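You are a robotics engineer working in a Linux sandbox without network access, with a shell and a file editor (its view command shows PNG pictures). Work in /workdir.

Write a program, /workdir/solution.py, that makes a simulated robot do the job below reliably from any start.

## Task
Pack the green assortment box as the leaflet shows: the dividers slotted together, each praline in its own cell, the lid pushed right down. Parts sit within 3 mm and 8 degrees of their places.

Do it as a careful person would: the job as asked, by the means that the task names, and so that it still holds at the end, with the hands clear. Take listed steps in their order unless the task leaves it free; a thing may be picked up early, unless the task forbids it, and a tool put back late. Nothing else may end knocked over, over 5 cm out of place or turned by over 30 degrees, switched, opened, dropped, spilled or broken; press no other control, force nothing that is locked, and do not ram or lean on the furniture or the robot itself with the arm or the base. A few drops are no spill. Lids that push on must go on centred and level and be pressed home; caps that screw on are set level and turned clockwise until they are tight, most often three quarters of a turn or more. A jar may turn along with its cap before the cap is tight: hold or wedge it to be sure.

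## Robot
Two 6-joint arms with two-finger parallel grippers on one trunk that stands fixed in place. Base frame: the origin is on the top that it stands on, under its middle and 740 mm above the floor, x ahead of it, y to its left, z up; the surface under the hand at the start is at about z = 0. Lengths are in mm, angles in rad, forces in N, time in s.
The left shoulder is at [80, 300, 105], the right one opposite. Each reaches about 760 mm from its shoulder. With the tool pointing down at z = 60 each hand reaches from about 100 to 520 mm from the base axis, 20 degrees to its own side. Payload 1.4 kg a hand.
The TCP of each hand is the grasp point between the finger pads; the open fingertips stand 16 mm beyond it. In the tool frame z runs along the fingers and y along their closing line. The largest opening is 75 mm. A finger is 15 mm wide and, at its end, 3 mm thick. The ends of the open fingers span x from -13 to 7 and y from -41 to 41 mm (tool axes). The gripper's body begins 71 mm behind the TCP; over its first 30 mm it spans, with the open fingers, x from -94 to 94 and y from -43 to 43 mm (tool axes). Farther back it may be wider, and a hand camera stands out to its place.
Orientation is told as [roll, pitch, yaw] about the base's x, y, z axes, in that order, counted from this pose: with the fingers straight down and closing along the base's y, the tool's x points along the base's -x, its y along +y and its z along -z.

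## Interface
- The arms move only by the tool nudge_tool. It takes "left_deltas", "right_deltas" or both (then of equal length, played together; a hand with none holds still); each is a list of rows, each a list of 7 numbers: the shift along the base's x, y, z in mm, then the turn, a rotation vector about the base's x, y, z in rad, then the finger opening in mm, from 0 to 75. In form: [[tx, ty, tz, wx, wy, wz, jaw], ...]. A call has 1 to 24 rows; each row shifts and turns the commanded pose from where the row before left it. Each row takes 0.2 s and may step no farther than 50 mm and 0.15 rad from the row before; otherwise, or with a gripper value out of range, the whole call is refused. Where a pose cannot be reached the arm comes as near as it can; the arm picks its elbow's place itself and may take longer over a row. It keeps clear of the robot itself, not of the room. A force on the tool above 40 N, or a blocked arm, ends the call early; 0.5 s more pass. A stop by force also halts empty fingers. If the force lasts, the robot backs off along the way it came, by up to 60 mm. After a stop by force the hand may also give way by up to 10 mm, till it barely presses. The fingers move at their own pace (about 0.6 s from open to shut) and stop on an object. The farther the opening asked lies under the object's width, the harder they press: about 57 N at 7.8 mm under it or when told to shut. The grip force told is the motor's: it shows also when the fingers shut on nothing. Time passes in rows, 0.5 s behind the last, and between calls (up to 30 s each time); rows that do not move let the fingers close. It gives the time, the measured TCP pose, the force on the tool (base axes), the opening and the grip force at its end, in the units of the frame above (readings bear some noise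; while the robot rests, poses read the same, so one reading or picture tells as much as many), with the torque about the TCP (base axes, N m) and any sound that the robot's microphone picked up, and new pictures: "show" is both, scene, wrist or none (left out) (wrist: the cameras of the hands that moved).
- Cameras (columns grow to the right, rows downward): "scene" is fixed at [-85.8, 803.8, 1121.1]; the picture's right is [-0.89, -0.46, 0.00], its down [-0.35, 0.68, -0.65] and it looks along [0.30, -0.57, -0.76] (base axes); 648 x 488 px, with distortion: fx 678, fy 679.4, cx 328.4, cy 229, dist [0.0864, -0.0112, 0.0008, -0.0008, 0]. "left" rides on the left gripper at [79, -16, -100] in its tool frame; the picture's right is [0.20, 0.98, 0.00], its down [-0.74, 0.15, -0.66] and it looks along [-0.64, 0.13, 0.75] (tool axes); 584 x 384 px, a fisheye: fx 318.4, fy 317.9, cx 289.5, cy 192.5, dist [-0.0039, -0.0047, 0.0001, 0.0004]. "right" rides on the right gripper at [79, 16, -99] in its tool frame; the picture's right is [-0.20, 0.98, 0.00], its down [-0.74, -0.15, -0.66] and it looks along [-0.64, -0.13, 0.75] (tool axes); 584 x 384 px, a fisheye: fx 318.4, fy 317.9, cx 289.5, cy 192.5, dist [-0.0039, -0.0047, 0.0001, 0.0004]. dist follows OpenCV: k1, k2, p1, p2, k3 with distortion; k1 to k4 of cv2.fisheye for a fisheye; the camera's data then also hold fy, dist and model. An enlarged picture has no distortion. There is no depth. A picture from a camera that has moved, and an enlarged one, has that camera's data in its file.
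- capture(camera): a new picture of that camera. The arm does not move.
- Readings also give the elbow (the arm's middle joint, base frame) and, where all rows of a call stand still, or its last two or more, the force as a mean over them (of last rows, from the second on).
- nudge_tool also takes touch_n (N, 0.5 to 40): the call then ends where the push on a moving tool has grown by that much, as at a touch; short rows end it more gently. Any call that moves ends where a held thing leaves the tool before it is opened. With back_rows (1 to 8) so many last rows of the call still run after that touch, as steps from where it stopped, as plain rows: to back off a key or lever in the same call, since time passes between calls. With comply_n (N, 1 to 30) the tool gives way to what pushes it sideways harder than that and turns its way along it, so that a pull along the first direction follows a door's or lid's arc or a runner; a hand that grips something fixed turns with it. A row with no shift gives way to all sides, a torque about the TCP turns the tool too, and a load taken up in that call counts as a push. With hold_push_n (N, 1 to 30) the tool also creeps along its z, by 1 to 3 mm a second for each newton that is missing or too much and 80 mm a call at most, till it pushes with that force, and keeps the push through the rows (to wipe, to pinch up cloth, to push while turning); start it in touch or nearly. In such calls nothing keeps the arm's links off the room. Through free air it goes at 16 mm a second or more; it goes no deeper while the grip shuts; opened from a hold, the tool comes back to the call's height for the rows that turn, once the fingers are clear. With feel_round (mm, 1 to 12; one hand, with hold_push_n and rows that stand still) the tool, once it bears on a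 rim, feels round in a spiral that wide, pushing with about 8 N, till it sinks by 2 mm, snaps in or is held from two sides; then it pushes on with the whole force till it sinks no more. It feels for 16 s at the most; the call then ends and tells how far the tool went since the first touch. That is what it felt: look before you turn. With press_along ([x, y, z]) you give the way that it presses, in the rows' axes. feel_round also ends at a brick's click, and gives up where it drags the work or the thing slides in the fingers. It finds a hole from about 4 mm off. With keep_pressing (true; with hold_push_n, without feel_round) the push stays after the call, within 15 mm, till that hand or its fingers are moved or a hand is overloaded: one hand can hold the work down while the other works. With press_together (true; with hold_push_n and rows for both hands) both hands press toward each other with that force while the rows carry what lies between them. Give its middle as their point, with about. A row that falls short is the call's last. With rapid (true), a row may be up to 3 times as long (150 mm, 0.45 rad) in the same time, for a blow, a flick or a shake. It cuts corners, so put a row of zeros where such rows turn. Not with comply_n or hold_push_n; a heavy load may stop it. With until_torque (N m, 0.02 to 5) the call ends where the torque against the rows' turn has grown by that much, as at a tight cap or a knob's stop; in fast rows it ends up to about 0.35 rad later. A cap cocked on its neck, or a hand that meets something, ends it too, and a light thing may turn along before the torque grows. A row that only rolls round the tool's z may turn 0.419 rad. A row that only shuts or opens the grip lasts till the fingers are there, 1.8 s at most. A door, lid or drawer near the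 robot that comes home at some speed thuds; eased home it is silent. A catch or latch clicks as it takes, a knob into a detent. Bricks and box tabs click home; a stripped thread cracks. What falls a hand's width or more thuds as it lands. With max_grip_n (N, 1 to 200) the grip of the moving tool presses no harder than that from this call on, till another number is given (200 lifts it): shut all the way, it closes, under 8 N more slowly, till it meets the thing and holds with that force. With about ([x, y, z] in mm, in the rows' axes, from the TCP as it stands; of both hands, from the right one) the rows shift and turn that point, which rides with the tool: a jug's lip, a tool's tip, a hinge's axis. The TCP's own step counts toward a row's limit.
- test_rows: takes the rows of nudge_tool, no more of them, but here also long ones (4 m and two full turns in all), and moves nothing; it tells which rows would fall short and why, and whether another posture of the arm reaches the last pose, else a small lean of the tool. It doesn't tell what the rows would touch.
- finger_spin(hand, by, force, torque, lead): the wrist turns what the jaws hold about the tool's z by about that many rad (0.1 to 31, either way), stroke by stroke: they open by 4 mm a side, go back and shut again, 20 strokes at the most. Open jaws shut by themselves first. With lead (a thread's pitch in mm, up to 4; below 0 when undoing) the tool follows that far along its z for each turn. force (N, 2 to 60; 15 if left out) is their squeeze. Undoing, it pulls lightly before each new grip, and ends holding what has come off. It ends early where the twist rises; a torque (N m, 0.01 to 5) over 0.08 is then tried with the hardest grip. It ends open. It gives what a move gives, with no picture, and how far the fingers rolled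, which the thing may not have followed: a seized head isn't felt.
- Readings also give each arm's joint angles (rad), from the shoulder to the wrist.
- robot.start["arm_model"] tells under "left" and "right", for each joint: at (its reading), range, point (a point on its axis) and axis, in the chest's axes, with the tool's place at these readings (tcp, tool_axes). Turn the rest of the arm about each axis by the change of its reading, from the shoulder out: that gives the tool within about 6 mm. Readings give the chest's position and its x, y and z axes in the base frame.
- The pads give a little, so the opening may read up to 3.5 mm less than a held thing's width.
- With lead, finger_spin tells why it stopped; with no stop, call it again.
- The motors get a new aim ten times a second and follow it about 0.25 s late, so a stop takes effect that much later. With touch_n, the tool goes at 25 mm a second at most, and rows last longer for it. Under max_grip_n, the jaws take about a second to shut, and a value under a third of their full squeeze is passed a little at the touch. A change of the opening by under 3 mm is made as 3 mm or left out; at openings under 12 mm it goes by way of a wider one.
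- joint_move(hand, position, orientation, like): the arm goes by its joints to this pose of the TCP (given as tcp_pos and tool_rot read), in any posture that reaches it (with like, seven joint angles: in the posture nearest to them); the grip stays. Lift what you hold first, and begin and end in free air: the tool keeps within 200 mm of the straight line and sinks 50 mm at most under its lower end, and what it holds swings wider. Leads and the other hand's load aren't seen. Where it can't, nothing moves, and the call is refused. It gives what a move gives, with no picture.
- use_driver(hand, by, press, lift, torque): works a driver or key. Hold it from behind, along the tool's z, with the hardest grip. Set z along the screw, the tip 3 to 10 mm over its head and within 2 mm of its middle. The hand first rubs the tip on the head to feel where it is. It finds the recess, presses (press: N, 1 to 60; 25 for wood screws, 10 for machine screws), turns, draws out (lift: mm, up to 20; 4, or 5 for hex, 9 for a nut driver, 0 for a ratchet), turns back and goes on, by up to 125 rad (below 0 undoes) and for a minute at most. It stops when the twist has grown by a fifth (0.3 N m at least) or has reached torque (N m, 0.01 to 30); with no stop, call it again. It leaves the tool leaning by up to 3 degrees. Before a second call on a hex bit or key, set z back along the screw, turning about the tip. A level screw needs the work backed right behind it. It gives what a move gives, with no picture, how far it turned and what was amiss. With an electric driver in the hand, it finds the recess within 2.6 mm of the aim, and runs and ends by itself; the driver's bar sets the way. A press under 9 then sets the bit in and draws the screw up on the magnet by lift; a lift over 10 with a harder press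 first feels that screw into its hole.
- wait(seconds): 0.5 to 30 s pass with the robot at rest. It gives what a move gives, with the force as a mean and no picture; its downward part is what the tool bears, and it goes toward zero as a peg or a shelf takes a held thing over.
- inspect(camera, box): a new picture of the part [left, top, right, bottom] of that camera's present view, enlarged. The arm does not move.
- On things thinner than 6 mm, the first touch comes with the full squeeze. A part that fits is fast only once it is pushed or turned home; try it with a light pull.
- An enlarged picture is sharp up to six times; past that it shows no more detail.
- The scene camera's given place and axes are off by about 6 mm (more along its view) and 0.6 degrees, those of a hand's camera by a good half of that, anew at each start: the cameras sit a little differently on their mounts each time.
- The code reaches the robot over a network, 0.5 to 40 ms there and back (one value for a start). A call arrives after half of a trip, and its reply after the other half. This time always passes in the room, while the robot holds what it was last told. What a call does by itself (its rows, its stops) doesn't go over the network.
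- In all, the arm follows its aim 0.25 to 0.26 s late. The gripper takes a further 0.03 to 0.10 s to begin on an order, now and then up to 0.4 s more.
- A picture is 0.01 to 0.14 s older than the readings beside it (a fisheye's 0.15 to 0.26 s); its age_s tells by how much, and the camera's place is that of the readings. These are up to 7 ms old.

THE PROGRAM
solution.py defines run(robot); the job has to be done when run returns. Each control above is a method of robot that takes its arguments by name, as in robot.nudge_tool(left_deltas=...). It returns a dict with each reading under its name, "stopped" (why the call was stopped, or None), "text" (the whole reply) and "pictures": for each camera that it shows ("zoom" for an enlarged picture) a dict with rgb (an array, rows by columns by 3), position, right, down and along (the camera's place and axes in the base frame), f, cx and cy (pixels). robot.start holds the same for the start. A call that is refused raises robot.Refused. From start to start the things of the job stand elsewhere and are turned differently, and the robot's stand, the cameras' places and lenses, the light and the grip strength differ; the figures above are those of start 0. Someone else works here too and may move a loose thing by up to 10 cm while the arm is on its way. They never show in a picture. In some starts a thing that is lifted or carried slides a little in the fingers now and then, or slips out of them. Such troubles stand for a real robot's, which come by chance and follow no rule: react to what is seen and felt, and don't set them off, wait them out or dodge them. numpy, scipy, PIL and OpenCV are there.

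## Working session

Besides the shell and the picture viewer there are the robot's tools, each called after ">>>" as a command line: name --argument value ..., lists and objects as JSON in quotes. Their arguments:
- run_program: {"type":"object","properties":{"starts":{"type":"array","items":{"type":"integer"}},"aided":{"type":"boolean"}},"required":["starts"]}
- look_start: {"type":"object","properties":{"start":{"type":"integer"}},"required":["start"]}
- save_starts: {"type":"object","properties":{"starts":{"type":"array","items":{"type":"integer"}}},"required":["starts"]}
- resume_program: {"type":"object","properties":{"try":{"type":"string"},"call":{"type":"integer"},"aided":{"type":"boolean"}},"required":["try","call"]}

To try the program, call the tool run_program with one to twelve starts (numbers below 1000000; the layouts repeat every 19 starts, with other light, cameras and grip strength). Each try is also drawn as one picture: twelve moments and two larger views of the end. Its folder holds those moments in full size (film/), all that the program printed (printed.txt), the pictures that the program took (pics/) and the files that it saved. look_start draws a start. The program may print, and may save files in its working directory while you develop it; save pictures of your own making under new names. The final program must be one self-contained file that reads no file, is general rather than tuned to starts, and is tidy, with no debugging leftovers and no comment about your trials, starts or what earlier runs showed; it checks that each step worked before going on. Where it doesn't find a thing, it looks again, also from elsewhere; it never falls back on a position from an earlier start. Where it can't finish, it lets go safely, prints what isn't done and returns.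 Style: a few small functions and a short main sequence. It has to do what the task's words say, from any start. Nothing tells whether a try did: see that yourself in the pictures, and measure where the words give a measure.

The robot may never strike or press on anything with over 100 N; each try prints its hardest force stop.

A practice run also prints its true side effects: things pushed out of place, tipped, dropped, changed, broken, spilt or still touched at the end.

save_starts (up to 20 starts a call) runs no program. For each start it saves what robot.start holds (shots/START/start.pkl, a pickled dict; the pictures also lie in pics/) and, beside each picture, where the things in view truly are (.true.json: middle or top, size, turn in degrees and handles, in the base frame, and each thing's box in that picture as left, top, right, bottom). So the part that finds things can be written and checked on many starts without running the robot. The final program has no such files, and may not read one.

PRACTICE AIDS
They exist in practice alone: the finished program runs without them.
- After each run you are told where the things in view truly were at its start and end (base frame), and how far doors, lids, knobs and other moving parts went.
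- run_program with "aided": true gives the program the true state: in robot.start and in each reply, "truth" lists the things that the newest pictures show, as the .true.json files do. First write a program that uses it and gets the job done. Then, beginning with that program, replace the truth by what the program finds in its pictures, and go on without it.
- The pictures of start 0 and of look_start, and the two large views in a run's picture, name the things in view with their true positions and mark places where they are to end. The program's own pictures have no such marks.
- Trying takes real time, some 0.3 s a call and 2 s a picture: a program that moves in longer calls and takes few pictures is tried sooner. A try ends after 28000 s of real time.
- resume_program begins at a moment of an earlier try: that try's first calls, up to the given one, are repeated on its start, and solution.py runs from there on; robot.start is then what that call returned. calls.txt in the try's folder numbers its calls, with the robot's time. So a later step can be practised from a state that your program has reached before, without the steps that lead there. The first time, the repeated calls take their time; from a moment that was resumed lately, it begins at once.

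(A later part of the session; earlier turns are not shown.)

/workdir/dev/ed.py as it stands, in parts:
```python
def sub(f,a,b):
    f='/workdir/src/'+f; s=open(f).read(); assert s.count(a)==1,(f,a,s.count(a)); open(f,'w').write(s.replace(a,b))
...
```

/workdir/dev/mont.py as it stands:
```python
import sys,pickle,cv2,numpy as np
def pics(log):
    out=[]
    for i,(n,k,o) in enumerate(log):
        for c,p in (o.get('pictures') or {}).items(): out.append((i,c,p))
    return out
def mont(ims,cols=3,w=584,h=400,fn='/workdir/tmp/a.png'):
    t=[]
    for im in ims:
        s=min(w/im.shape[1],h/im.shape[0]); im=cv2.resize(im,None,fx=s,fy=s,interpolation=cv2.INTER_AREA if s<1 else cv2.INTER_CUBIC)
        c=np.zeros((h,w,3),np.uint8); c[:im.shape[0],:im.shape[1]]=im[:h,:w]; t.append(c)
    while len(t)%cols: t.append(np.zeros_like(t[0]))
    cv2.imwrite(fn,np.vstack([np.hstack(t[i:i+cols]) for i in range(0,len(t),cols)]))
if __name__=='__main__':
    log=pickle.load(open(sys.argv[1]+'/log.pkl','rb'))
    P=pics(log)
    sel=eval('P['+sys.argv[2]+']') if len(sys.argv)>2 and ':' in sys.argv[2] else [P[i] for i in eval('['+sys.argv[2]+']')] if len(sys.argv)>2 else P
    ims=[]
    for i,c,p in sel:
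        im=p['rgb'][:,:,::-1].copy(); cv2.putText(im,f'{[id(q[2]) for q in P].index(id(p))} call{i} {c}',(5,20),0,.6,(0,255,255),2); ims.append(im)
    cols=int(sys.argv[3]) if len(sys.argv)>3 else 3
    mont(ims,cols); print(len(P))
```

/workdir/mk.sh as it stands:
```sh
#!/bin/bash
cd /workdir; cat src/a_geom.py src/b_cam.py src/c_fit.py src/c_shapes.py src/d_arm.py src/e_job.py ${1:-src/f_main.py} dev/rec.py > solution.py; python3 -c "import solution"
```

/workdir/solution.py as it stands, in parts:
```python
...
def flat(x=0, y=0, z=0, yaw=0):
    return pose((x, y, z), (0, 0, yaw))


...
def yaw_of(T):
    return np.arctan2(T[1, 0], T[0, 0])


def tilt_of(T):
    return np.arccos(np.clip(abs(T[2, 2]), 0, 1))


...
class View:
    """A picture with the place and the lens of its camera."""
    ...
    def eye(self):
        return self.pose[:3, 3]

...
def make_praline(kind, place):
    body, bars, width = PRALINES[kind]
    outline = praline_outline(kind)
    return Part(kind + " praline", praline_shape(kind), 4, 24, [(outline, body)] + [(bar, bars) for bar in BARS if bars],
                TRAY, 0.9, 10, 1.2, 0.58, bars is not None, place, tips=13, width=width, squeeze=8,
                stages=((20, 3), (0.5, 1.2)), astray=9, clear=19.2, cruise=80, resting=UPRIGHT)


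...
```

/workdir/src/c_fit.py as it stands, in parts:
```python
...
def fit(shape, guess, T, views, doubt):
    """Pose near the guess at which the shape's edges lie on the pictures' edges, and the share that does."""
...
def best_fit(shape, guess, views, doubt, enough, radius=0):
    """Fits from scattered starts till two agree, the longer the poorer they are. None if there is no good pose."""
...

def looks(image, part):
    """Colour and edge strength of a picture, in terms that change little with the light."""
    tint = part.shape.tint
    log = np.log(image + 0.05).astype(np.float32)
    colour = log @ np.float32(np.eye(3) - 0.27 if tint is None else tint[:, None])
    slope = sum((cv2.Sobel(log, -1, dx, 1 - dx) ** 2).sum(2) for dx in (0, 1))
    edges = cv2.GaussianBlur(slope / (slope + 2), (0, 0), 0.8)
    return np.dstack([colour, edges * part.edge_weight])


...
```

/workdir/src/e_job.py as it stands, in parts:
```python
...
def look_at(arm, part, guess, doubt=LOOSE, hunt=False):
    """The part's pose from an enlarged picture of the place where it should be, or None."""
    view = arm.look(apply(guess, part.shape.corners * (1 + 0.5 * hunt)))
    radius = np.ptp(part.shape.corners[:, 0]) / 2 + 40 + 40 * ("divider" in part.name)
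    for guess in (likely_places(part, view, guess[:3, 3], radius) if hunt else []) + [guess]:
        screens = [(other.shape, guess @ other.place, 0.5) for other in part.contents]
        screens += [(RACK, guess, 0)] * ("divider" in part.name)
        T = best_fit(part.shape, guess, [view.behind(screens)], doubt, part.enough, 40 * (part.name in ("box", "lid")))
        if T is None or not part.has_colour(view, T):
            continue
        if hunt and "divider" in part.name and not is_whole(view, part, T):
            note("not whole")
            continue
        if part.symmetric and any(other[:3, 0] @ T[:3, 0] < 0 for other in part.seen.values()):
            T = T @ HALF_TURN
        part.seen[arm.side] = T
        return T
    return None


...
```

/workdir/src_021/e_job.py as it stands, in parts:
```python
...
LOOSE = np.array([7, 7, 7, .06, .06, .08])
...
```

>>> run_program --starts '[1,38,40,43,45,47,48,49,50,52,53,54]' --aided true

```text
start 1: the program ran to its end; ended at 802 s after 738 calls; force stops 0; side effects: none; picture: runs/033_start1/film.png
truly, at the start (base frame, mm): assortment box middle [268.0, 1.0, 11.0], turned 126.0 degrees; long divider middle [311.0, 286.0, 14.0], turned -106.0 degrees; short divider middle [234.0, 308.0, 14.0], turned -106.0 degrees; short divider middle [273.0, 297.0, 14.0], turned -106.0 degrees; dark praline middle [327.0, -233.0, 16.0], turned -72.0 degrees; white praline middle [272.0, -163.0, 16.0], turned -140.0 degrees; raspberry praline middle [316.0, -292.0, 16.0], turned -55.0 degrees; pistachio praline middle [251.0, -281.0, 16.0], turned -106.0 degrees; orange praline middle [337.0, -174.0, 16.0], turned -89.0 degrees; violet praline middle [262.0, -222.0, 16.0], turned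 -123.0 degrees; assortment box lid middle [425.0, 353.0, 32.0], turned 76.0 degrees; divider rack middle [306.0, 287.0, 5.0], turned -106.0 degrees; praline tray middle [294.0, -227.0, 4.0], turned -100.0 degrees; leaflet middle [546.0, -66.0, 133.0], turned -82.0 degrees; wall rack middle [141.0, 270.0, -182.0], turned -90.0 degrees; roof rack middle [141.0, -270.0, -182.0], turned -90.0 degrees
truly, at the end (base frame, mm): assortment box middle [269.0, 3.0, 11.0], turned 126.0 degrees; long divider middle [269.0, 3.0, 13.0], turned 126.0 degrees; short divider middle [280.0, -12.0, 13.0], turned 36.0 degrees; short divider middle [258.0, 18.0, 13.0], turned 36.0 degrees; dark praline middle [276.0, -38.0, 16.0], turned 127.0 degrees; white praline middle [253.0, -7.0, 16.0], turned -53.0 degrees; raspberry praline middle [230.0, 23.0, 16.0], turned 128.0 degrees; pistachio praline middle [307.0, -17.0, 16.0], turned -54.0 degrees; orange praline middle [284.0, 15.0, 16.0], turned -54.0 degrees; violet praline middle [262.0, 46.0, 16.0], turned -53.0 degrees; assortment box lid middle [269.0, 4.0, 29.0], turned -54.0 degrees; divider rack middle [303.0, 288.0, 5.0], turned -106.0 degrees; praline tray middle [294.0, -227.0, 4.0], turned -100.0 degrees; leaflet middle [546.0, -66.0, 133.0], turned -82.0 degrees; wall rack middle [141.0, 270.0, -182.0], turned -90.0 degrees; roof rack middle [141.0, -270.0, -182.0], turned -90.0 degrees
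Done: the box is packed and closed.

start 38: the program ran to its end; ended at 783 s after 679 calls; force stops 0; side effects: none; picture: runs/033_start38/film.png
truly, at the start (base frame, mm): assortment box middle [309.0, -24.0, 11.0], turned -22.0 degrees; long divider middle [286.0, 320.0, 14.0], turned -85.0 degrees; short divider middle [206.0, 313.0, 14.0], turned -85.0 degrees; short divider middle [246.0, 316.0, 14.0], turned -85.0 degrees; dark praline middle [339.0, -233.0, 16.0], turned -62.0 degrees; white praline middle [273.0, -173.0, 16.0], turned -130.0 degrees; raspberry praline middle [338.0, -293.0, 16.0], turned -45.0 degrees; pistachio praline middle [272.0, -293.0, 16.0], turned -96.0 degrees; orange praline middle [339.0, -173.0, 16.0], turned -79.0 degrees; violet praline middle [273.0, -233.0, 16.0], turned -113.0 degrees; assortment box lid middle [366.0, 378.0, 33.0], turned 8.0 degrees; praline tray middle [306.0, -233.0, 4.0], turned -90.0 degrees; divider rack middle [281.0, 319.0, 5.0], turned -85.0 degrees; leaflet middle [569.0, -24.0, 133.0], turned -100.0 degrees
truly, at the end (base frame, mm): assortment box middle [200.0, -25.0, 11.0], turned -22.0 degrees; long divider middle [200.0, -25.0, 13.0], turned 158.0 degrees; short divider middle [217.0, -32.0, 13.0], turned 68.0 degrees; short divider middle [182.0, -17.0, 13.0], turned 68.0 degrees; dark praline middle [228.0, -55.0, 16.0], turned -22.0 degrees; white praline middle [192.0, -43.0, 16.0], turned 157.0 degrees; raspberry praline middle [158.0, -29.0, 16.0], turned 157.0 degrees; pistachio praline middle [240.0, -20.0, 16.0], turned 158.0 degrees; orange praline middle [207.0, -7.0, 16.0], turned 156.0 degrees; violet praline middle [172.0, 9.0, 16.0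], turned -21.0 degrees; assortment box lid middle [199.0, -24.0, 29.0], turned -22.0 degrees; divider rack middle [281.0, 319.0, 5.0], turned -85.0 degrees; praline tray middle [306.0, -233.0, 4.0], turned -90.0 degrees; leaflet middle [569.0, -24.0, 133.0], turned -100.0 degrees
Done: the box is packed and closed.

start 40: the program ran to its end; ended at 849 s after 768 calls; force stops 0; side effects: none; picture: runs/033_start40/film.png
truly, at the start (base frame, mm): assortment box middle [243.0, -128.0, 11.0], turned -69.0 degrees; long divider middle [261.0, 175.0, 14.0], turned -94.0 degrees; short divider middle [181.0, 180.0, 14.0], turned -94.0 degrees; short divider middle [221.0, 177.0, 14.0], turned -94.0 degrees; dark praline middle [289.0, -335.0, 16.0], turned -61.0 degrees; white praline middle [222.0, -276.0, 16.0], turned -129.0 degrees; raspberry praline middle [290.0, -395.0, 16.0], turned -44.0 degrees; pistachio praline middle [224.0, -396.0, 16.0], turned -95.0 degrees; orange praline middle [288.0, -275.0, 16.0], turned -78.0 degrees; violet praline middle [224.0, -336.0, 16.0], turned -112.0 degrees; assortment box lid middle [340.0, 111.0, 33.0], turned -103.0 degrees; praline tray middle [256.0, -335.0, 4.0], turned -89.0 degrees; leaflet middle [522.0, -119.0, 133.0], turned -86.0 degrees; divider rack middle [256.0, 175.0, 5.0], turned -94.0 degrees
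truly, at the end (base frame, mm): assortment box middle [205.0, -46.0, 11.0], turned -69.0 degrees; long divider middle [205.0, -45.0, 13.0], turned -69.0 degrees; short divider middle [211.0, -63.0, 13.0], turned 21.0 degrees; short divider middle [198.0, -27.0, 13.0], turned 21.0 degrees; dark praline middle [202.0, -88.0, 16.0], turned 111.0 degrees; white praline middle [187.0, -53.0, 16.0], turned -69.0 degrees; raspberry praline middle [173.0, -18.0, 16.0], turned 112.0 degrees; pistachio praline middle [237.0, -75.0, 16.0], turned 111.0 degrees; orange praline middle [224.0, -39.0, 16.0], turned 112.0 degrees; violet praline middle [209.0, -4.0, 16.0], turned -69.0 degrees; assortment box lid middle [205.0, -45.0, 29.0], turned -69.0 degrees; praline tray middle [256.0, -335.0, 4.0], turned -89.0 degrees; divider rack middle [256.0, 175.0, 5.0], turned -94.0 degrees; leaflet middle [522.0, -119.0, 133.0], turned -86.0 degrees
Done: the box is packed and closed.

start 43: the program ran to its end; ended at 819 s after 703 calls; force stops 0; side effects: none; picture: runs/033_start43/film.png
truly, at the start (base frame, mm): assortment box middle [296.0, 121.0, 11.0], turned -51.0 degrees; long divider middle [290.0, 355.0, 14.0], turned -99.0 degrees; short divider middle [211.0, 368.0, 14.0], turned -99.0 degrees; short divider middle [250.0, 362.0, 14.0], turned -99.0 degrees; dark praline middle [339.0, -145.0, 16.0], turned -62.0 degrees; white praline middle [273.0, -85.0, 16.0], turned -130.0 degrees; raspberry praline middle [339.0, -205.0, 16.0], turned -45.0 degrees; pistachio praline middle [273.0, -205.0, 16.0], turned -96.0 degrees; orange praline middle [339.0, -85.0, 16.0], turned -79.0 degrees; violet praline middle [273.0, -145.0, 16.0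], turned -113.0 degrees; assortment box lid middle [396.0, 395.0, 33.0], turned -3.0 degrees; divider rack middle [285.0, 356.0, 5.0], turned -99.0 degrees; praline tray middle [306.0, -145.0, 4.0], turned -90.0 degrees; leaflet middle [531.0, 11.0, 133.0], turned -96.0 degrees
truly, at the end (base frame, mm): assortment box middle [211.0, 52.0, 11.0], turned -50.0 degrees; long divider middle [211.0, 52.0, 13.0], turned 130.0 degrees; short divider middle [224.0, 38.0, 13.0], turned 40.0 degrees; short divider middle [199.0, 66.0, 13.0], turned 40.0 degrees; dark praline middle [222.0, 12.0, 16.0], turned 131.0 degrees; white praline middle [196.0, 41.0, 16.0], turned -49.0 degrees; raspberry praline middle [171.0, 69.0, 16.0], turned 128.0 degrees; pistachio praline middle [251.0, 35.0, 16.0], turned -51.0 degrees; orange praline middle [226.0, 65.0, 16.0], turned -50.0 degrees; violet praline middle [201.0, 94.0, 16.0], turned -49.0 degrees; assortment box lid middle [211.0, 51.0, 29.0], turned -50.0 degrees; divider rack middle [285.0, 356.0, 5.0], turned -99.0 degrees; praline tray middle [306.0, -145.0, 4.0], turned -90.0 degrees; leaflet middle [531.0, 11.0, 133.0], turned -96.0 degrees
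Done: the box is packed and closed.

start 45: the program ran to its end; ended at 984 s after 838 calls; force stops 0; side effects: none; picture: runs/033_start45/film.png
truly, at the start (base frame, mm): assortment box middle [319.0, 69.0, 11.0], turned 59.0 degrees; long divider middle [291.0, 343.0, 14.0], turned -82.0 degrees; short divider middle [212.0, 333.0, 14.0], turned -82.0 degrees; short divider middle [251.0, 338.0, 14.0], turned -82.0 degrees; dark praline middle [337.0, -142.0, 16.0], turned -65.0 degrees; white praline middle [275.0, -78.0, 16.0], turned -133.0 degrees; raspberry praline middle [334.0, -201.0, 16.0], turned -48.0 degrees; pistachio praline middle [268.0, -198.0, 16.0], turned -99.0 degrees; orange praline middle [341.0, -82.0, 16.0], turned -82.0 degrees; violet praline middle [272.0, -138.0, 16.0], turned -116.0 degrees; assortment box lid middle [351.0, 352.0, 35.0], turned -82.0 degrees; divider rack middle [286.0, 343.0, 5.0], turned -82.0 degrees; praline tray middle [304.0, -140.0, 4.0], turned -93.0 degrees; leaflet middle [567.0, 6.0, 133.0], turned -80.0 degrees
truly, at the end (base frame, mm): assortment box middle [198.0, 30.0, 11.0], turned 60.0 degrees; long divider middle [198.0, 29.0, 13.0], turned 60.0 degrees; short divider middle [188.0, 13.0, 13.0], turned 150.0 degrees; short divider middle [207.0, 46.0, 13.0], turned 150.0 degrees; dark praline middle [161.0, 6.0, 16.0], turned -119.0 degrees; white praline middle [181.0, 41.0, 16.0], turned -120.0 degrees; raspberry praline middle [200.0, 72.0, 16.0], turned 61.0 degrees; pistachio praline middle [194.0, -13.0, 16.0], turned -121.0 degrees; orange praline middle [215.0, 20.0, 16.0], turned -122.0 degrees; violet praline middle [234.0, 52.0, 16.0], turned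 -120.0 degrees; assortment box lid middle [198.0, 29.0, 29.0], turned 60.0 degrees; divider rack middle [287.0, 343.0, 5.0], turned -82.0 degrees; praline tray middle [304.0, -140.0, 4.0], turned -93.0 degrees; leaflet middle [567.0, 6.0, 133.0], turned -80.0 degrees
Done: the box is packed and closed.

start 47: the program ran to its end; ended at 784 s after 677 calls; force stops 0; side effects: none; picture: runs/033_start47/film.png
truly, at the start (base frame, mm): assortment box middle [280.0, -123.0, 11.0], turned 119.0 degrees; long divider middle [284.0, 166.0, 14.0], turned -94.0 degrees; short divider middle [204.0, 172.0, 14.0], turned -94.0 degrees; short divider middle [244.0, 169.0, 14.0], turned -94.0 degrees; dark praline middle [339.0, -345.0, 16.0], turned -62.0 degrees; white praline middle [273.0, -285.0, 16.0], turned -130.0 degrees; raspberry praline middle [339.0, -405.0, 16.0], turned -45.0 degrees; pistachio praline middle [273.0, -405.0, 16.0], turned -96.0 degrees; orange praline middle [339.0, -285.0, 16.0], turned -79.0 degrees; violet praline middle [273.0, -345.0, 16.0], turned -113.0 degrees; assortment box lid middle [383.0, 229.0, 32.0], turned -78.0 degrees; leaflet middle [512.0, -180.0, 133.0], turned -90.0 degrees; praline tray middle [306.0, -345.0, 4.0], turned -90.0 degrees; divider rack middle [279.0, 166.0, 5.0], turned -94.0 degrees
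truly, at the end (base frame, mm): assortment box middle [217.0, -58.0, 11.0], turned 120.0 degrees; long divider middle [217.0, -58.0, 13.0], turned -60.0 degrees; short divider middle [226.0, -74.0, 13.0], turned -150.0 degrees; short divider middle [207.0, -42.0, 13.0], turned -150.0 degrees; dark praline middle [220.0, -100.0, 16.0], turned 120.0 degrees; white praline middle [201.0, -66.0, 16.0], turned -64.0 degrees; raspberry praline middle [181.0, -34.0, 16.0], turned 118.0 degrees; pistachio praline middle [273.0, -405.0, 16.0], turned -96.0 degrees; orange praline middle [339.0, -285.0, 16.0], turned -79.0 degrees; violet praline middle [273.0, -345.0, 16.0], turned -113.0 degrees; assortment box lid middle [384.0, 229.0, 32.0], turned -77.0 degrees; praline tray middle [306.0, -345.0, 4.0], turned -90.0 degrees; divider rack middle [281.0, 166.0, 5.0], turned -94.0 degrees; leaflet middle [512.0, -180.0, 133.0], turned -90.0 degrees
io praline no longer lies as it did [ 277.7 -401.8   76.5]
[607] RETRY the pistachio praline no longer lies as it did [ 277.8 -402.5   75.3]
[622] RETRY the pistachio praline no longer lies as it did [ 277.  -402.7   74.1]
[637] RETRY the pistachio praline no longer lies as it did [ 276.2 -402.8   75.5]
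[652] RETRY the pistachio praline no longer lies as it did [ 276.7 -402.9   74.1]
[667] RETRY the pistachio praline no longer lies as it did [ 275.  -401.5   73.8]
Stopped, since the pistachio praline does not get into its place. Not done: pistachio praline, orange praline, violet praline, lid.

start 48: the program ran to its end; ended at 884 s after 826 calls; force stops 0; side effects: none; picture: runs/033_start48/film.png
truly, at the start (base frame, mm): assortment box middle [267.0, 14.0, 11.0], turned 130.0 degrees; long divider middle [305.0, 285.0, 14.0], turned -116.0 degrees; short divider middle [233.0, 320.0, 14.0], turned -116.0 degrees; short divider middle [269.0, 302.0, 14.0], turned -116.0 degrees; dark praline middle [332.0, -242.0, 16.0], turned -68.0 degrees; white praline middle [273.0, -175.0, 16.0], turned -136.0 degrees; raspberry praline middle [326.0, -302.0, 16.0], turned -51.0 degrees; pistachio praline middle [260.0, -294.0, 16.0], turned -102.0 degrees; orange praline middle [339.0, -182.0, 16.0], turned -85.0 degrees; violet praline middle [267.0, -235.0, 16.0], turned -119.0 degrees; assortment box lid middle [360.0, 259.0, 35.0], turned -116.0 degrees; divider rack middle [301.0, 287.0, 5.0], turned -116.0 degrees; praline tray middle [300.0, -238.0, 4.0], turned -96.0 degrees; leaflet middle [511.0, -85.0, 133.0], turned -89.0 degrees; wall rack middle [141.0, 270.0, -182.0], turned -90.0 degrees; roof rack middle [141.0, -270.0, -182.0], turned -90.0 degrees
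truly, at the end (base frame, mm): assortment box middle [267.0, 17.0, 11.0], turned 130.0 degrees; long divider middle [267.0, 16.0, 13.0], turned 130.0 degrees; short divider middle [279.0, 2.0, 13.0], turned 40.0 degrees; short divider middle [255.0, 31.0, 13.0], turned 40.0 degrees; dark praline middle [277.0, -25.0, 16.0], turned -49.0 degrees; white praline middle [252.0, 4.0, 16.0], turned -49.0 degrees; raspberry praline middle [228.0, 34.0, 16.0], turned 130.0 degrees; pistachio praline middle [307.0, -1.0, 16.0], turned -51.0 degrees; orange praline middle [283.0, 29.0, 16.0], turned -50.0 degrees; violet praline middle [256.0, 59.0, 16.0], turned -49.0 degrees; assortment box lid middle [267.0, 17.0, 29.0], turned 130.0 degrees; divider rack middle [300.0, 287.0, 5.0], turned -116.0 degrees; praline tray middle [300.0, -238.0, 4.0], turned -96.0 degrees; leaflet middle [511.0, -85.0, 133.0], turned -89.0 degrees; wall rack middle [141.0, 270.0, -182.0], turned -90.0 degrees; roof rack middle [141.0, -270.0, -182.0], turned -90.0 degrees
[372] RETRY the dark praline no longer lies as it did [ 332.3 -238.1   75.8]
Done: the box is packed and closed.

start 49: the program ran to its end; ended at 712 s after 631 calls; force stops 0; side effects: none; picture: runs/033_start49/film.png
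truly, at the start (base frame, mm): assortment box middle [239.0, -3.0, 11.0], turned -72.0 degrees; long divider middle [311.0, 245.0, 14.0], turned -90.0 degrees; short divider middle [231.0, 245.0, 14.0], turned -90.0 degrees; short divider middle [271.0, 245.0, 14.0], turned -90.0 degrees; dark praline middle [331.0, -230.0, 16.0], turned -68.0 degrees; white praline middle [271.0, -164.0, 16.0], turned -136.0 degrees; raspberry praline middle [325.0, -289.0, 16.0], turned -51.0 degrees; pistachio praline middle [259.0, -283.0, 16.0], turned -102.0 degrees; orange praline middle [336.0, -170.0, 16.0], turned -85.0 degrees; violet praline middle [265.0, -223.0, 16.0], turned -119.0 degrees; assortment box lid middle [385.0, 166.0, 33.0], turned -95.0 degrees; divider rack middle [306.0, 245.0, 5.0], turned -90.0 degrees; praline tray middle [298.0, -226.0, 4.0], turned -96.0 degrees; leaflet middle [555.0, 34.0, 133.0], turned -89.0 degrees
truly, at the end (base frame, mm): assortment box middle [239.0, -4.0, 11.0], turned -72.0 degrees; long divider middle [239.0, -3.0, 13.0], turned -72.0 degrees; short divider middle [245.0, -22.0, 13.0], turned 18.0 degrees; short divider middle [233.0, 15.0, 13.0], turned 18.0 degrees; dark praline middle [233.0, -46.0, 16.0], turned 108.0 degrees; white praline middle [221.0, -9.0, 16.0], turned -74.0 degrees; raspberry praline middle [210.0, 27.0, 16.0], turned 108.0 degrees; pistachio praline middle [268.0, -33.0, 16.0], turned -72.0 degrees; orange praline middle [258.0, 2.0, 16.0], turned -71.0 degrees; violet praline middle [246.0, 37.0, 16.0], turned -73.0 degrees; assortment box lid middle [240.0, -4.0, 29.0], turned -72.0 degrees; divider rack middle [308.0, 245.0, 5.0], turned -90.0 degrees; praline tray middle [298.0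, -226.0, 4.0], turned -96.0 degrees; leaflet middle [555.0, 34.0, 133.0], turned -89.0 degrees
Done: the box is packed and closed.

start 50: the program ran to its end; ended at 833 s after 756 calls; force stops 0; side effects: none; picture: runs/033_start50/film.png
truly, at the start (base frame, mm): assortment box middle [304.0, 2.0, 11.0], turned -47.0 degrees; long divider middle [297.0, 266.0, 14.0], turned -100.0 degrees; short divider middle [219.0, 280.0, 14.0], turned -100.0 degrees; short divider middle [258.0, 273.0, 14.0], turned -100.0 degrees; dark praline middle [339.0, -245.0, 16.0], turned -62.0 degrees; white praline middle [273.0, -185.0, 16.0], turned -130.0 degrees; raspberry praline middle [339.0, -305.0, 16.0], turned -45.0 degrees; pistachio praline middle [273.0, -305.0, 16.0], turned -96.0 degrees; orange praline middle [339.0, -185.0, 16.0], turned -79.0 degrees; violet praline middle [273.0, -245.0, 16.0], turned -113.0 degrees; assortment box lid middle [403.0, 298.0, 34.0], turned -161.0 degrees; divider rack middle [292.0, 267.0, 5.0], turned -100.0 degrees; praline tray middle [306.0, -245.0, 4.0], turned -90.0 degrees; leaflet middle [568.0, -22.0, 133.0], turned -90.0 degrees
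truly, at the end (base frame, mm): assortment box middle [204.0, 4.0, 11.0], turned -47.0 degrees; long divider middle [204.0, 4.0, 13.0], turned 133.0 degrees; short divider middle [217.0, -9.0, 13.0], turned 43.0 degrees; short divider middle [191.0, 18.0, 13.0], turned 44.0 degrees; dark praline middle [216.0, -37.0, 16.0], turned 134.0 degrees; white praline middle [190.0, -10.0, 16.0], turned -47.0 degrees; raspberry praline middle [163.0, 20.0, 16.0], turned 132.0 degrees; pistachio praline middle [244.0, -11.0, 16.0], turned -47.0 degrees; orange praline middle [219.0, 18.0, 16.0], turned -46.0 degrees; violet praline middle [192.0, 45.0, 16.0], turned -46.0 degrees; assortment box lid middle [204.0, 5.0, 29.0], turned 133.0 degrees; divider rack middle [291.0, 267.0, 5.0], turned -100.0 degrees; praline tray middle [306.0, -245.0, 4.0], turned -90.0 degrees; leaflet middle [568.0, -22.0, 133.0], turned -90.0 degrees
Done: the box is packed and closed.

start 52: the program ran to its end; ended at 789 s after 747 calls; force stops 0; side effects: none; picture: runs/033_start52/film.png
truly, at the start (base frame, mm): assortment box middle [227.0, 57.0, 11.0], turned 171.0 degrees; long divider middle [296.0, 286.0, 14.0], turned -70.0 degrees; short divider middle [221.0, 259.0, 14.0], turned -70.0 degrees; short divider middle [259.0, 272.0, 14.0], turned -70.0 degrees; dark praline middle [338.0, -241.0, 16.0], turned -63.0 degrees; white praline middle [273.0, -181.0, 16.0], turned -131.0 degrees; raspberry praline middle [338.0, -301.0, 16.0], turned -46.0 degrees; pistachio praline middle [272.0, -301.0, 16.0], turned -97.0 degrees; orange praline middle [339.0, -181.0, 16.0], turned -80.0 degrees; violet praline middle [273.0, -241.0, 16.0], turned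 -114.0 degrees; assortment box lid middle [354.0, 306.0, 35.0], turned -70.0 degrees; divider rack middle [292.0, 284.0, 5.0], turned -70.0 degrees; praline tray middle [305.0, -241.0, 4.0], turned -91.0 degrees; leaflet middle [544.0, -122.0, 133.0], turned -82.0 degrees
truly, at the end (base frame, mm): assortment box middle [227.0, 56.0, 11.0], turned 172.0 degrees; long divider middle [227.0, 56.0, 13.0], turned -8.0 degrees; short divider middle [246.0, 53.0, 13.0], turned -98.0 degrees; short divider middle [208.0, 58.0, 13.0], turned -98.0 degrees; dark praline middle [191.0, 80.0, 16.0], turned -7.0 degrees; white praline middle [230.0, 75.0, 16.0], turned 172.0 degrees; raspberry praline middle [267.0, 69.0, 16.0], turned -8.0 degrees; pistachio praline middle [186.0, 43.0, 16.0], turned 174.0 degrees; orange praline middle [224.0, 36.0, 16.0], turned 172.0 degrees; violet praline middle [262.0, 31.0, 16.0], turned 173.0 degrees; assortment box lid middle [226.0, 56.0, 29.0], turned -8.0 degrees; divider rack middle [293.0, 284.0, 5.0], turned -70.0 degrees; praline tray middle [305.0, -241.0, 4.0], turned -91.0 degrees; leaflet middle [544.0, -122.0, 133.0], turned -82.0 degrees
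Done: the box is packed and closed.

start 53: the program ran to its end; ended at 761 s after 745 calls; force stops 0; side effects: none; picture: runs/033_start53/film.png
truly, at the start (base frame, mm): assortment box middle [258.0, 35.0, 11.0], turned 5.0 degrees; long divider middle [306.0, 239.0, 14.0], turned -101.0 degrees; short divider middle [227.0, 254.0, 14.0], turned -101.0 degrees; short divider middle [266.0, 246.0, 14.0], turned -101.0 degrees; dark praline middle [339.0, -245.0, 16.0], turned -62.0 degrees; white praline middle [273.0, -185.0, 16.0], turned -130.0 degrees; raspberry praline middle [339.0, -305.0, 16.0], turned -45.0 degrees; pistachio praline middle [273.0, -305.0, 16.0], turned -96.0 degrees; orange praline middle [339.0, -185.0, 16.0], turned -79.0 degrees; violet praline middle [273.0, -245.0, 16.0], turned -113.0 degrees; assortment box lid middle [390.0, 200.0, 35.0], turned 67.0 degrees; divider rack middle [301.0, 240.0, 5.0], turned -101.0 degrees; praline tray middle [306.0, -245.0, 4.0], turned -90.0 degrees; leaflet middle [569.0, -39.0, 133.0], turned -90.0 degrees
truly, at the end (base frame, mm): assortment box middle [260.0, 33.0, 11.0], turned 6.0 degrees; long divider middle [260.0, 33.0, 13.0], turned 6.0 degrees; short divider middle [241.0, 31.0, 13.0], turned -84.0 degrees; short divider middle [279.0, 35.0, 13.0], turned -84.0 degrees; dark praline middle [219.0, 47.0, 16.0], turned 7.0 degrees; white praline middle [259.0, 52.0, 16.0], turned -174.0 degrees; raspberry praline middle [298.0, 57.0, 16.0], turned 4.0 degrees; pistachio praline middle [224.0, 11.0, 16.0], turned -174.0 degrees; orange praline middle [263.0, 14.0, 16.0], turned -175.0 degrees; violet praline middle [299.0, 18.0, 16.0], turned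 -173.0 degrees; assortment box lid middle [260.0, 33.0, 29.0], turned 6.0 degrees; divider rack middle [303.0, 240.0, 5.0], turned -101.0 degrees; praline tray middle [306.0, -245.0, 4.0], turned -90.0 degrees; leaflet middle [569.0, -39.0, 133.0], turned -90.0 degrees
Done: the box is packed and closed.

start 54: the program ran to its end; ended at 933 s after 825 calls; force stops 0; side effects: none; picture: runs/033_start54/film.png
truly, at the start (base frame, mm): assortment box middle [305.0, 144.0, 11.0], turned -19.0 degrees; long divider middle [291.0, 386.0, 14.0], turned -79.0 degrees; short divider middle [213.0, 370.0, 14.0], turned -79.0 degrees; short divider middle [252.0, 378.0, 14.0], turned -79.0 degrees; dark praline middle [339.0, -145.0, 16.0], turned -62.0 degrees; white praline middle [273.0, -85.0, 16.0], turned -130.0 degrees; raspberry praline middle [339.0, -205.0, 16.0], turned -45.0 degrees; pistachio praline middle [273.0, -205.0, 16.0], turned -96.0 degrees; orange praline middle [339.0, -85.0, 16.0], turned -79.0 degrees; violet praline middle [273.0, -145.0, 16.0], turned -113.0 degrees; assortment box lid middle [351.0, 398.0, 35.0], turned -79.0 degrees; divider rack middle [286.0, 385.0, 5.0], turned -79.0 degrees; praline tray middle [306.0, -145.0, 4.0], turned -90.0 degrees; leaflet middle [573.0, 101.0, 133.0], turned -97.0 degrees
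truly, at the end (base frame, mm): assortment box middle [207.0, 37.0, 11.0], turned -19.0 degrees; long divider middle [206.0, 38.0, 13.0], turned 161.0 degrees; short divider middle [224.0, 31.0, 13.0], turned 71.0 degrees; short divider middle [188.0, 44.0, 13.0], turned 71.0 degrees; dark praline middle [237.0, 7.0, 16.0], turned 161.0 degrees; white praline middle [200.0, 19.0, 16.0], turned 160.0 degrees; raspberry praline middle [165.0, 31.0, 16.0], turned 158.0 degrees; pistachio praline middle [249.0, 43.0, 16.0], turned 160.0 degrees; orange praline middle [213.0, 55.0, 16.0], turned 159.0 degrees; violet praline middle [177.0, 68.0, 16.0], turned -18.0 degrees; assortment box lid middle [207.0, 37.0, 29.0], turned 161.0 degrees; divider rack middle [285.0, 385.0, 5.0], turned -79.0 degrees; praline tray middle [306.0, -145.0, 4.0], turned -90.0 degrees; leaflet middle [573.0, 101.0, 133.0], turned -97.0 degrees
[559] RETRY the fingers hold nothing [ 277.6 -206.5   74.1]
Done: the box is packed and closed.
```

```bash
cd /workdir; grep -A22 "STEP pistachio" runs/033_start47/full.txt | cut -c1-160; grep -B6 -A3 "no longer lies" runs/033_start48/full.txt runs/032_start4/full.txt runs/032_start8/full.txt -h | cut -c1-160
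```

```text
[524] STEP pistachio praline
[529] fit 246 [126] q 0.78 (0.78 0.78) tries 2 d [ 0.3 -3.8 -4.  -3.3 -4.   4.8] at [ 283. -401.   -0.]
[532] fit 246 [127] q 0.67 (0.51 0.84) tries 11 d [ 2.9  0.6  4.2 -2.3 -3.5  4.2] at [ 278. -408.    4.]
[532] RETRY the pistachio praline no longer lies as it did [ 277.1 -401.9   72.2]
[544] fit 246 [129] q 0.75 (0.81 0.69) tries 2 d [-0.5 -2.3 -2.2 -2.5 -2.6 -4.3] at [ 281. -402.    2.]
[547] fit 246 [130] q 0.68 (0.52 0.84) tries 8 d [ 1.3 -0.7  0.1 -0.4 -5.6  5.1] at [ 278. -408.    2.]
[547] RETRY the pistachio praline no longer lies as it did [ 277.8 -402.    76.5]
[559] fit 246 [132] q 0.79 (0.83 0.76) tries 5 d [-0.2 -3.3 -2.8 -3.8 -3.4 -4.6] at [ 283. -402.    1.]
[562] fit 246 [133] q 0.67 (0.52 0.82) tries 10 d [ 1.4 -0.3  2.6 -2.1 -3.1  5.8] at [ 278. -408.    4.]
[562] RETRY the pistachio praline no longer lies as it did [ 279.4 -404.7   75.4]
[574] fit 246 [135] q 0.76 (0.80 0.72) tries 3 d [-0.5 -2.3 -2.8 -2.3 -2.5 -4.2] at [ 281. -402.    1.]
[577] fit 246 [136] q 0.67 (0.51 0.82) tries 8 d [ 2.   0.1  1.3 -0.2 -5.2  4.4] at [ 277. -408.    3.]
[577] RETRY the pistachio praline no longer lies as it did [ 277.3 -401.6   74.2]
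[589] fit 246 [138] q 0.80 (0.84 0.77) tries 3 d [ 0.1 -3.7 -3.5 -3.3 -3.7  5.3] at [ 283. -402.    1.]
[592] fit 246 [139] q 0.66 (0.50 0.81) tries 9 d [ 1.8 -0.1  3.3 -2.5 -3.1  4.4] at [ 278. -408.    4.]
[592] RETRY the pistachio praline no longer lies as it did [ 277.7 -401.8   76.5]
[604] fit 246 [141] q 0.78 (0.79 0.77) tries 2 d [-0.5 -3.7 -3.9 -3.5 -3.5 -4.6] at [ 283. -402.    0.]
[607] fit 246 [142] q 0.70 (0.56 0.84) tries 13 d [ 2.2  0.3  2.4 -0.7 -5.2  4.7] at [ 278. -409.    3.]
[607] RETRY the pistachio praline no longer lies as it did [ 277.8 -402.5   75.3]
[619] fit 246 [144] q 0.79 (0.81 0.76) tries 5 d [-0.4 -3.6 -3.4 -3.6 -3.5 -4.7] at [ 282. -402.    1.]
[622] fit 246 [145] q 0.68 (0.52 0.84) tries 11 d [ 2.   0.6  2.5  0.5 -4.2  5. ] at [ 278. -408.    3.]
[622] RETRY the pistachio praline no longer lies as it did [ 277.  -402.7   74.1]
[634] fit 246 [147] q 0.76 (0.81 0.71) tries 3 d [-0.4 -2.4 -2.4 -2.3 -2.5 -4.3] at [ 281. -402.    2.]
[364] fit 692 [90] q 0.70 (0.69 0.71) tries 5 d [-0.  -0.1 -0.2 -0.  -0.   0. ] at [-0. -0. -0.]
[364] fit 442 [89, 90] q 0.67 (0.79 0.56) tries 7 d [ 0.   0.2 -0.2  0.2 -0.   0.5] at [ 0. 19.  4.]
[364] FINAL white praline [ 0.   0.2 -0.2  0.2 -0.   0.5] held [ 0.2  0.  29.2 -0.4  0.2  1.4] F [-2.0, -3.5, -2.5] gap 75.0
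[364] STEP dark praline
[369] fit 274 [92] q 0.89 (0.93 0.85) tries 2 d [ 0.1 -1.1 -1.6 -0.4 -1.1  5.1] at [ 335. -238.    2.]
[372] fit 274 [93] q 0.13 (0.13 0.12) tries 18 d [-0.9 -1.1 -1.6  1.5 -1.2 -0.5] at [ 337. -238.    1.]
[372] RETRY the dark praline no longer lies as it did [ 332.3 -238.1   75.8]
[384] fit 274 [95] q 0.97 (0.98 0.96) tries 2 d [ 1.  -0.3  0.  -1.3 -1.6  0.7] at [ 282. -176.    4.]
[387] fit 274 [96] q 0.97 (0.98 0.96) tries 2 d [ 0.6  0.2  0.2 -0.7 -1.6  0.4] at [ 283. -174.    4.]
[393] fit 274 [97] q 0.98 (0.99 0.97) tries 2 d [-0.1  0.4  0.  -0.1 -0.1 -0.1] at [ 283. -175.    4.]
--
[292] fit 276 [72] q 0.55 (0.47 0.63) tries 18 d [ 5.   9.3  2.4 -3.6  1.8  1. ] at [ 323. -348.    6.]
[292] fit 276 [72] q 0.57 (0.53 0.61) tries 16 d [ 1.  -1.7 -3.9  3.9 -1.7  7.2] at [ 336. -348.    0.]
[292] fit 276 [72] q 0.31 (0.29 0.32) tries 18 d [-8.4  4.3  3.5  0.5 -2.6  0.4] at [ 309. -339.    8.]
[296] fit 276 [74] q 0.33 (0.31 0.35) tries 18 d [-1.7  1.1 -0.8 -0.   1.3 -3.6] at [ 315. -342.    3.]
[296] fit 276 [74] q 0.61 (0.56 0.67) tries 12 d [ 1.  -1.3 -3.1  4.1 -1.5  7. ] at [ 336. -348.    1.]
[299] fit 276 [75] q 0.94 (0.95 0.92) tries 2 d [-2.7  1.4  4.9 -1.2  4.   3.1] at [ 338. -347.    6.]
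[299] RETRY the raspberry praline no longer lies as it did [ 334.9 -348.4   74.2]
[315] fit 276 [79] q 0.48 (0.41 0.56) tries 18 d [ 3.1  7.2  4.6 -1.1  1.7 -1.2] at [ 323. -347.    9.]
[315] fit 276 [79] q 0.40 (0.39 0.42) tries 18 d [ 2.1  2.   2.   1.9 -2.8  0. ] at [ 335. -345.    6.]
[315] fit 276 [79] q 0.31 (0.34 0.27) tries 18 d [ 3.9 10.1  4.7  1.6  1.  -4.1] at [ 312. -344.    9.]
--
[477] fit 692 [115] q 0.69 (0.60 0.78) tries 6 d [ 0.1  0.1 -0.1  0.   0.  -0. ] at [ 0.  0. -0.]
[477] fit 246 [114, 115] q 0.66 (0.71 0.61) tries 8 d [-0.6  0.1 -0.3  0.1 -0.   0.4] at [-39. -19.   4.]
[477] FINAL pistachio praline [-0.6  0.1 -0.3  0.1 -0.   0.4] held [ 0.8  0.  27.4  0.2  0.2 -0.2] F [-0.6, 0.0, -1.6] gap 74.7
[477] STEP orange praline
[481] fit 354 [117] q 0.94 (0.96 0.91) tries 2 d [ 0.5 -0.5 -1.8  2.8 -1.   5.9] at [ 284. -241.    2.]
[484] fit 354 [118] q 0.24 (0.38 0.09) tries 18 d [13.8 -0.5  2.2 -1.   4.3  4.1] at [ 285. -227.    5.]
[484] RETRY the orange praline no longer lies as it did [ 282.6 -243.7   78.4]
[496] fit 354 [120] q 0.91 (0.95 0.87) tries 2 d [-0.1  0.2 -1.   2.5 -1.5  6.4] at [ 229. -319.    3.]
[499] fit 354 [121] q 0.91 (0.92 0.90) tries 2 d [ 1.4  0.3  1.2  1.5 -1.5 -3.4] at [ 233. -318.    4.]
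[506] fit 354 [122] q 0.94 (0.96 0.93) tries 2 d [-1.3 -0.7  0.2 -0.1 -0.2 -0.2] at [ 233. -319.    4.]
```

```bash
cd /workdir; cat dev/v.py; python3 dev/v.py 033_start47 "126,127,129,130" 4 320; cp tmp/a.png tmp/b.png; python3 dev/v.py 032_start4 "72,74,75,79" 4 320; python3 -c "
import cv2,numpy as np
a,b=cv2.imread('tmp/b.png'),cv2.imread('tmp/a.png'); cv2.imwrite('tmp/a.png',np.vstack([a,b]))"
```

```text
import sys,pickle,cv2,glob,numpy as np
sys.path.insert(0,'/workdir/dev')
from mont import mont,pics
# usage: v.py RUN "idx" cols width [gamma] [nodots]
run=glob.glob(f'/workdir/runs/{sys.argv[1]}*')[0]
log=pickle.load(open(run+'/log.pkl','rb')); P=pics(log[1:]); ims,_=pickle.load(open(run+'/fits.pkl','rb'))
idx=eval('np.r_['+sys.argv[2]+']'); cols=int(sys.argv[3]); w=int(sys.argv[4]); gam=float(sys.argv[5]) if len(sys.argv)>5 else 0.7
out=[]
for j in idx:
    if j>=len(P): break
    i,c,p=P[j]; im=(255*(p['rgb'][:,:,::-1]/255.)**gam).astype(np.uint8); s=min(w/im.shape[1],w*.8/im.shape[0])
    im=cv2.resize(im,None,fx=s,fy=s,interpolation=cv2.INTER_AREA if s<1 else cv2.INTER_CUBIC); txt=f'{j} c{i+1}'
    for n,(k,q,px,o) in enumerate([a for a in ims if a[0]==j]):
        txt+=' %.2f'%q
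        if len(sys.argv)>6: continue
        for a in px: cv2.circle(im,tuple(np.round(((a+.5)*s-.5)*16).astype(int)),12,[(0,0,255),(255,255,0),(0,255,0),(255,0,255)][n%4],-1,cv2.LINE_AA,4)
    cv2.putText(im,txt,(5,18),0,.55,(0,255,255),2); out.append(im)
mont(out,cols,w,max(i.shape[0] for i in out)); print(len(P))
155
200
```

View /workdir/tmp/a.png

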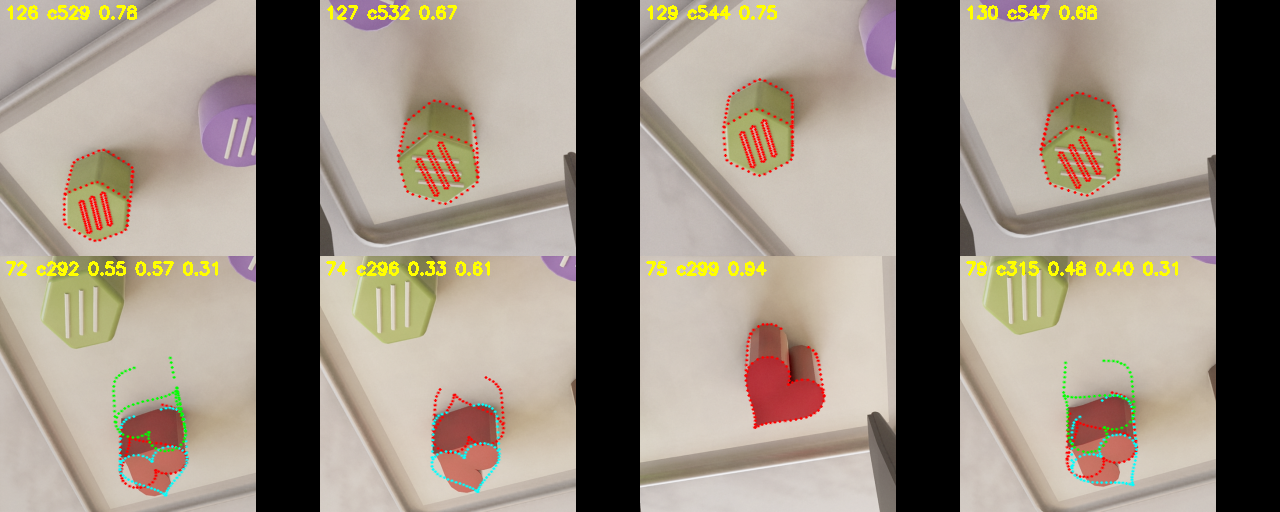

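```bash
cd /workdir; python3 - <<'E'
import sys; sys.path.insert(0,'dev')
from ed import *
sub('c_fit.py','''def looks(image, part):''','''def best_turn(shape, guess, view):
    """The guess, turned about its upright to where the shape fits the picture best."""
    return max((guess @ flat(yaw=yaw) for yaw in np.radians(np.arange(0, 360, 15))),
               key=lambda T: fit(shape, T, T, [view], LOOSE)[1])


def looks(image, part):''')
sub('e_job.py','''        screens = [(other.shape, guess @ other.place, 0.5) for other in part.contents]
''','''        if hunt and "praline" in part.name:
            guess = best_turn(part.shape, guess, view)
        screens = [(other.shape, guess @ other.place, 0.5) for other in part.contents]
''')
E
./mk.sh; cat dev/mont.py | head -20; cat > dev/t19.py <<'E'
import sys,pickle,glob,time,numpy as np
sys.path[:0]=['/workdir','/workdir/dev']
import solution as s
from mont import pics
s.note=lambda *a:None
P={len(p.shape.points):p for p in [s.make_praline(k,np.eye(4)) for k in s.PRALINES]}
print({k:v.name for k,v in P.items()})
for d in sys.argv[1:]:
    log=pickle.load(open(f'runs/{d}/log.pkl','rb')); pc=pics(log[1:]); _,fits=pickle.load(open(f'runs/{d}/fits.pkl','rb'))
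    seen=set()
    for n,guess,T,q,vs in fits:
        if n not in P or len(vs)>1 or vs[0][0] in seen: continue
        if s.tilt_of(guess)>1e-6: continue
        idx,pose,scr=vs[0]; seen.add(idx); i,c,p=pc[idx]
        truth=[t for t in log[i+1][2]['truth'] if 'praline' in t['name'] and 'tray' not in t['name']]
        t=min(truth,key=lambda t:np.hypot(*(np.array(t['centre'][:2])-T[:2,3])))
        part=[p_ for p_ in [s.make_praline(k,np.eye(4)) for k in s.PRALINES if k in t['name']]][0]
        if len(part.shape.points)!=n: continue
        v=s.View(p); v.pose=pose; v.screens=[]
        t0=time.time(); g=s.best_turn(part.shape,guess,v); dt=time.time()-t0
        res=[]; s.note=lambda k,*a: res.append(a) if k=='fit' else None
        s.best_fit(part.shape,g,[v],s.LOOSE,0); T2,q2=res[-1][2],res[-1][4]
        m=180 if part.symmetric else 360
        e=lambda T:(np.degrees(s.yaw_of(T))-t['yaw']+m/2)%m-m/2
        print(d,idx,t['name'][:6],'old %.2f %4.0f  new %.2f %4.0f  %.1fs'%(q,e(T),q2,e(T2),dt),'<<<' if abs(e(T2))>10 else '')
E
python3 dev/t19.py 033_start47 032_start4 | cut -c1-200
```

```text
import sys,pickle,cv2,numpy as np
def pics(log):
    out=[]
    for i,(n,k,o) in enumerate(log):
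        for c,p in (o.get('pictures') or {}).items(): out.append((i,c,p))
    return out
def mont(ims,cols=3,w=584,h=400,fn='/workdir/tmp/a.png'):
    t=[]
    for im in ims:
        s=min(w/im.shape[1],h/im.shape[0]); im=cv2.resize(im,None,fx=s,fy=s,interpolation=cv2.INTER_AREA if s<1 else cv2.INTER_CUBIC)
        c=np.zeros((h,w,3),np.uint8); c[:im.shape[0],:im.shape[1]]=im[:h,:w]; t.append(c)
    while len(t)%cols: t.append(np.zeros_like(t[0]))
    cv2.imwrite(fn,np.vstack([np.hstack(t[i:i+cols]) for i in range(0,len(t),cols)]))
if __name__=='__main__':
    log=pickle.load(open(sys.argv[1]+'/log.pkl','rb'))
    P=pics(log)
    sel=eval('P['+sys.argv[2]+']') if len(sys.argv)>2 and ':' in sys.argv[2] else [P[i] for i in eval('['+sys.argv[2]+']')] if len(sys.argv)>2 else P
    ims=[]
    for i,c,p in sel:
        im=p['rgb'][:,:,::-1].copy(); cv2.putText(im,f'{[id(q[2]) for q in P].index(id(p))} call{i} {c}',(5,20),0,.6,(0,255,255),2); ims.append(im)
{274: 'dark praline', 442: 'white praline', 276: 'raspberry praline', 246: 'pistachio praline', 354: 'violet praline'}
033_start47 81 raspbe old 0.89    1  new 0.91    1  0.3s 
033_start47 82 raspbe old 0.93    1  new 0.93    1  0.4s 
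033_start47 94 white  old 0.81    1  new 0.81    2  0.7s 
033_start47 95 white  old 0.77    2  new 0.77    2  0.7s 
033_start47 110 dark p old 0.96    1  new 0.96    1  0.6s 
033_start47 111 dark p old 0.90    1  new 0.90    1  0.6s 
033_start47 126 pistac old 0.78    1  new 0.78    1  0.6s 
033_start47 127 pistac old 0.67  -60  new 0.81    2  0.6s 
033_start47 129 pistac old 0.75    2  new 0.79    1  0.6s 
033_start47 130 pistac old 0.68  -59  new 0.81    2  0.6s 
033_start47 132 pistac old 0.79    2  new 0.79    1  0.6s 
033_start47 133 pistac old 0.67  -58  new 0.83    2  0.6s 
033_start47 135 pistac old 0.76    2  new 0.79    1  0.6s 
033_start47 136 pistac old 0.67  -60  new 0.79    2  0.6s 
033_start47 138 pistac old 0.80    1  new 0.81    1  0.6s 
033_start47 139 pistac old 0.66  -60  new 0.83    1  0.6s 
033_start47 141 pistac old 0.78    2  new 0.80    1  0.6s 
033_start47 142 pistac old 0.70  -59  new 0.82    1  0.7s 
033_start47 144 pistac old 0.79    1  new 0.73    1  0.6s 
033_start47 145 pistac old 0.68  -59  new 0.79    1  0.6s 
033_start47 147 pistac old 0.76    2  new 0.78    1  0.6s 
033_start47 148 pistac old 0.68  -59  new 0.84    1  0.6s 
033_start47 150 pistac old 0.76    2  new 0.78    1  0.6s 
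033_start47 151 pistac old 0.67  -59  new 0.81    2  0.6s 
033_start47 153 pistac old 0.79    1  new 0.80    1  0.6s 
033_start47 154 pistac old 0.67  -59  new 0.84    3  0.6s 
032_start4 72 raspbe old 0.55  -34  new 0.45 -100  0.4s <<<
032_start4 74 raspbe old 0.33  -49  new 0.46  -28  0.4s <<<
032_start4 75 raspbe old 0.94   -2  new 0.94   -2  0.4s 
032_start4 79 raspbe old 0.48  -36  new 0.40   57  0.4s <<<
032_start4 80 raspbe old 0.51  -93  new 0.53   41  0.4s <<<
032_start4 82 raspbe old 0.58 -101  new 0.55   40  0.4s <<<
032_start4 83 raspbe old 0.92   -1  new 0.94   -1  0.4s 
032_start4 96 white  old 0.85   -0  new 0.85   -0  0.7s 
032_start4 97 white  old 0.81   -1  new 0.83   -1  0.7s 
032_start4 110 dark p old 0.94   -1  new 0.97   -1  0.6s 
032_start4 111 dark p old 0.98   -2  new 0.98   -2  0.6s 
032_start4 124 pistac old 0.82   -1  new 0.83   -1  0.6s 
032_start4 125 pistac old 0.90   -1  new 0.89   -2  0.6s 
032_start4 150 orange old 0.93   -1  new 0.93   -1  0.6s 
032_start4 151 orange old 0.94   -1  new 0.94   -2  0.7s 
032_start4 164 violet old 0.92   -1  new 0.93   -2  0.7s 
032_start4 165 violet old 0.94   -1  new 0.94   -1  0.7s 
```

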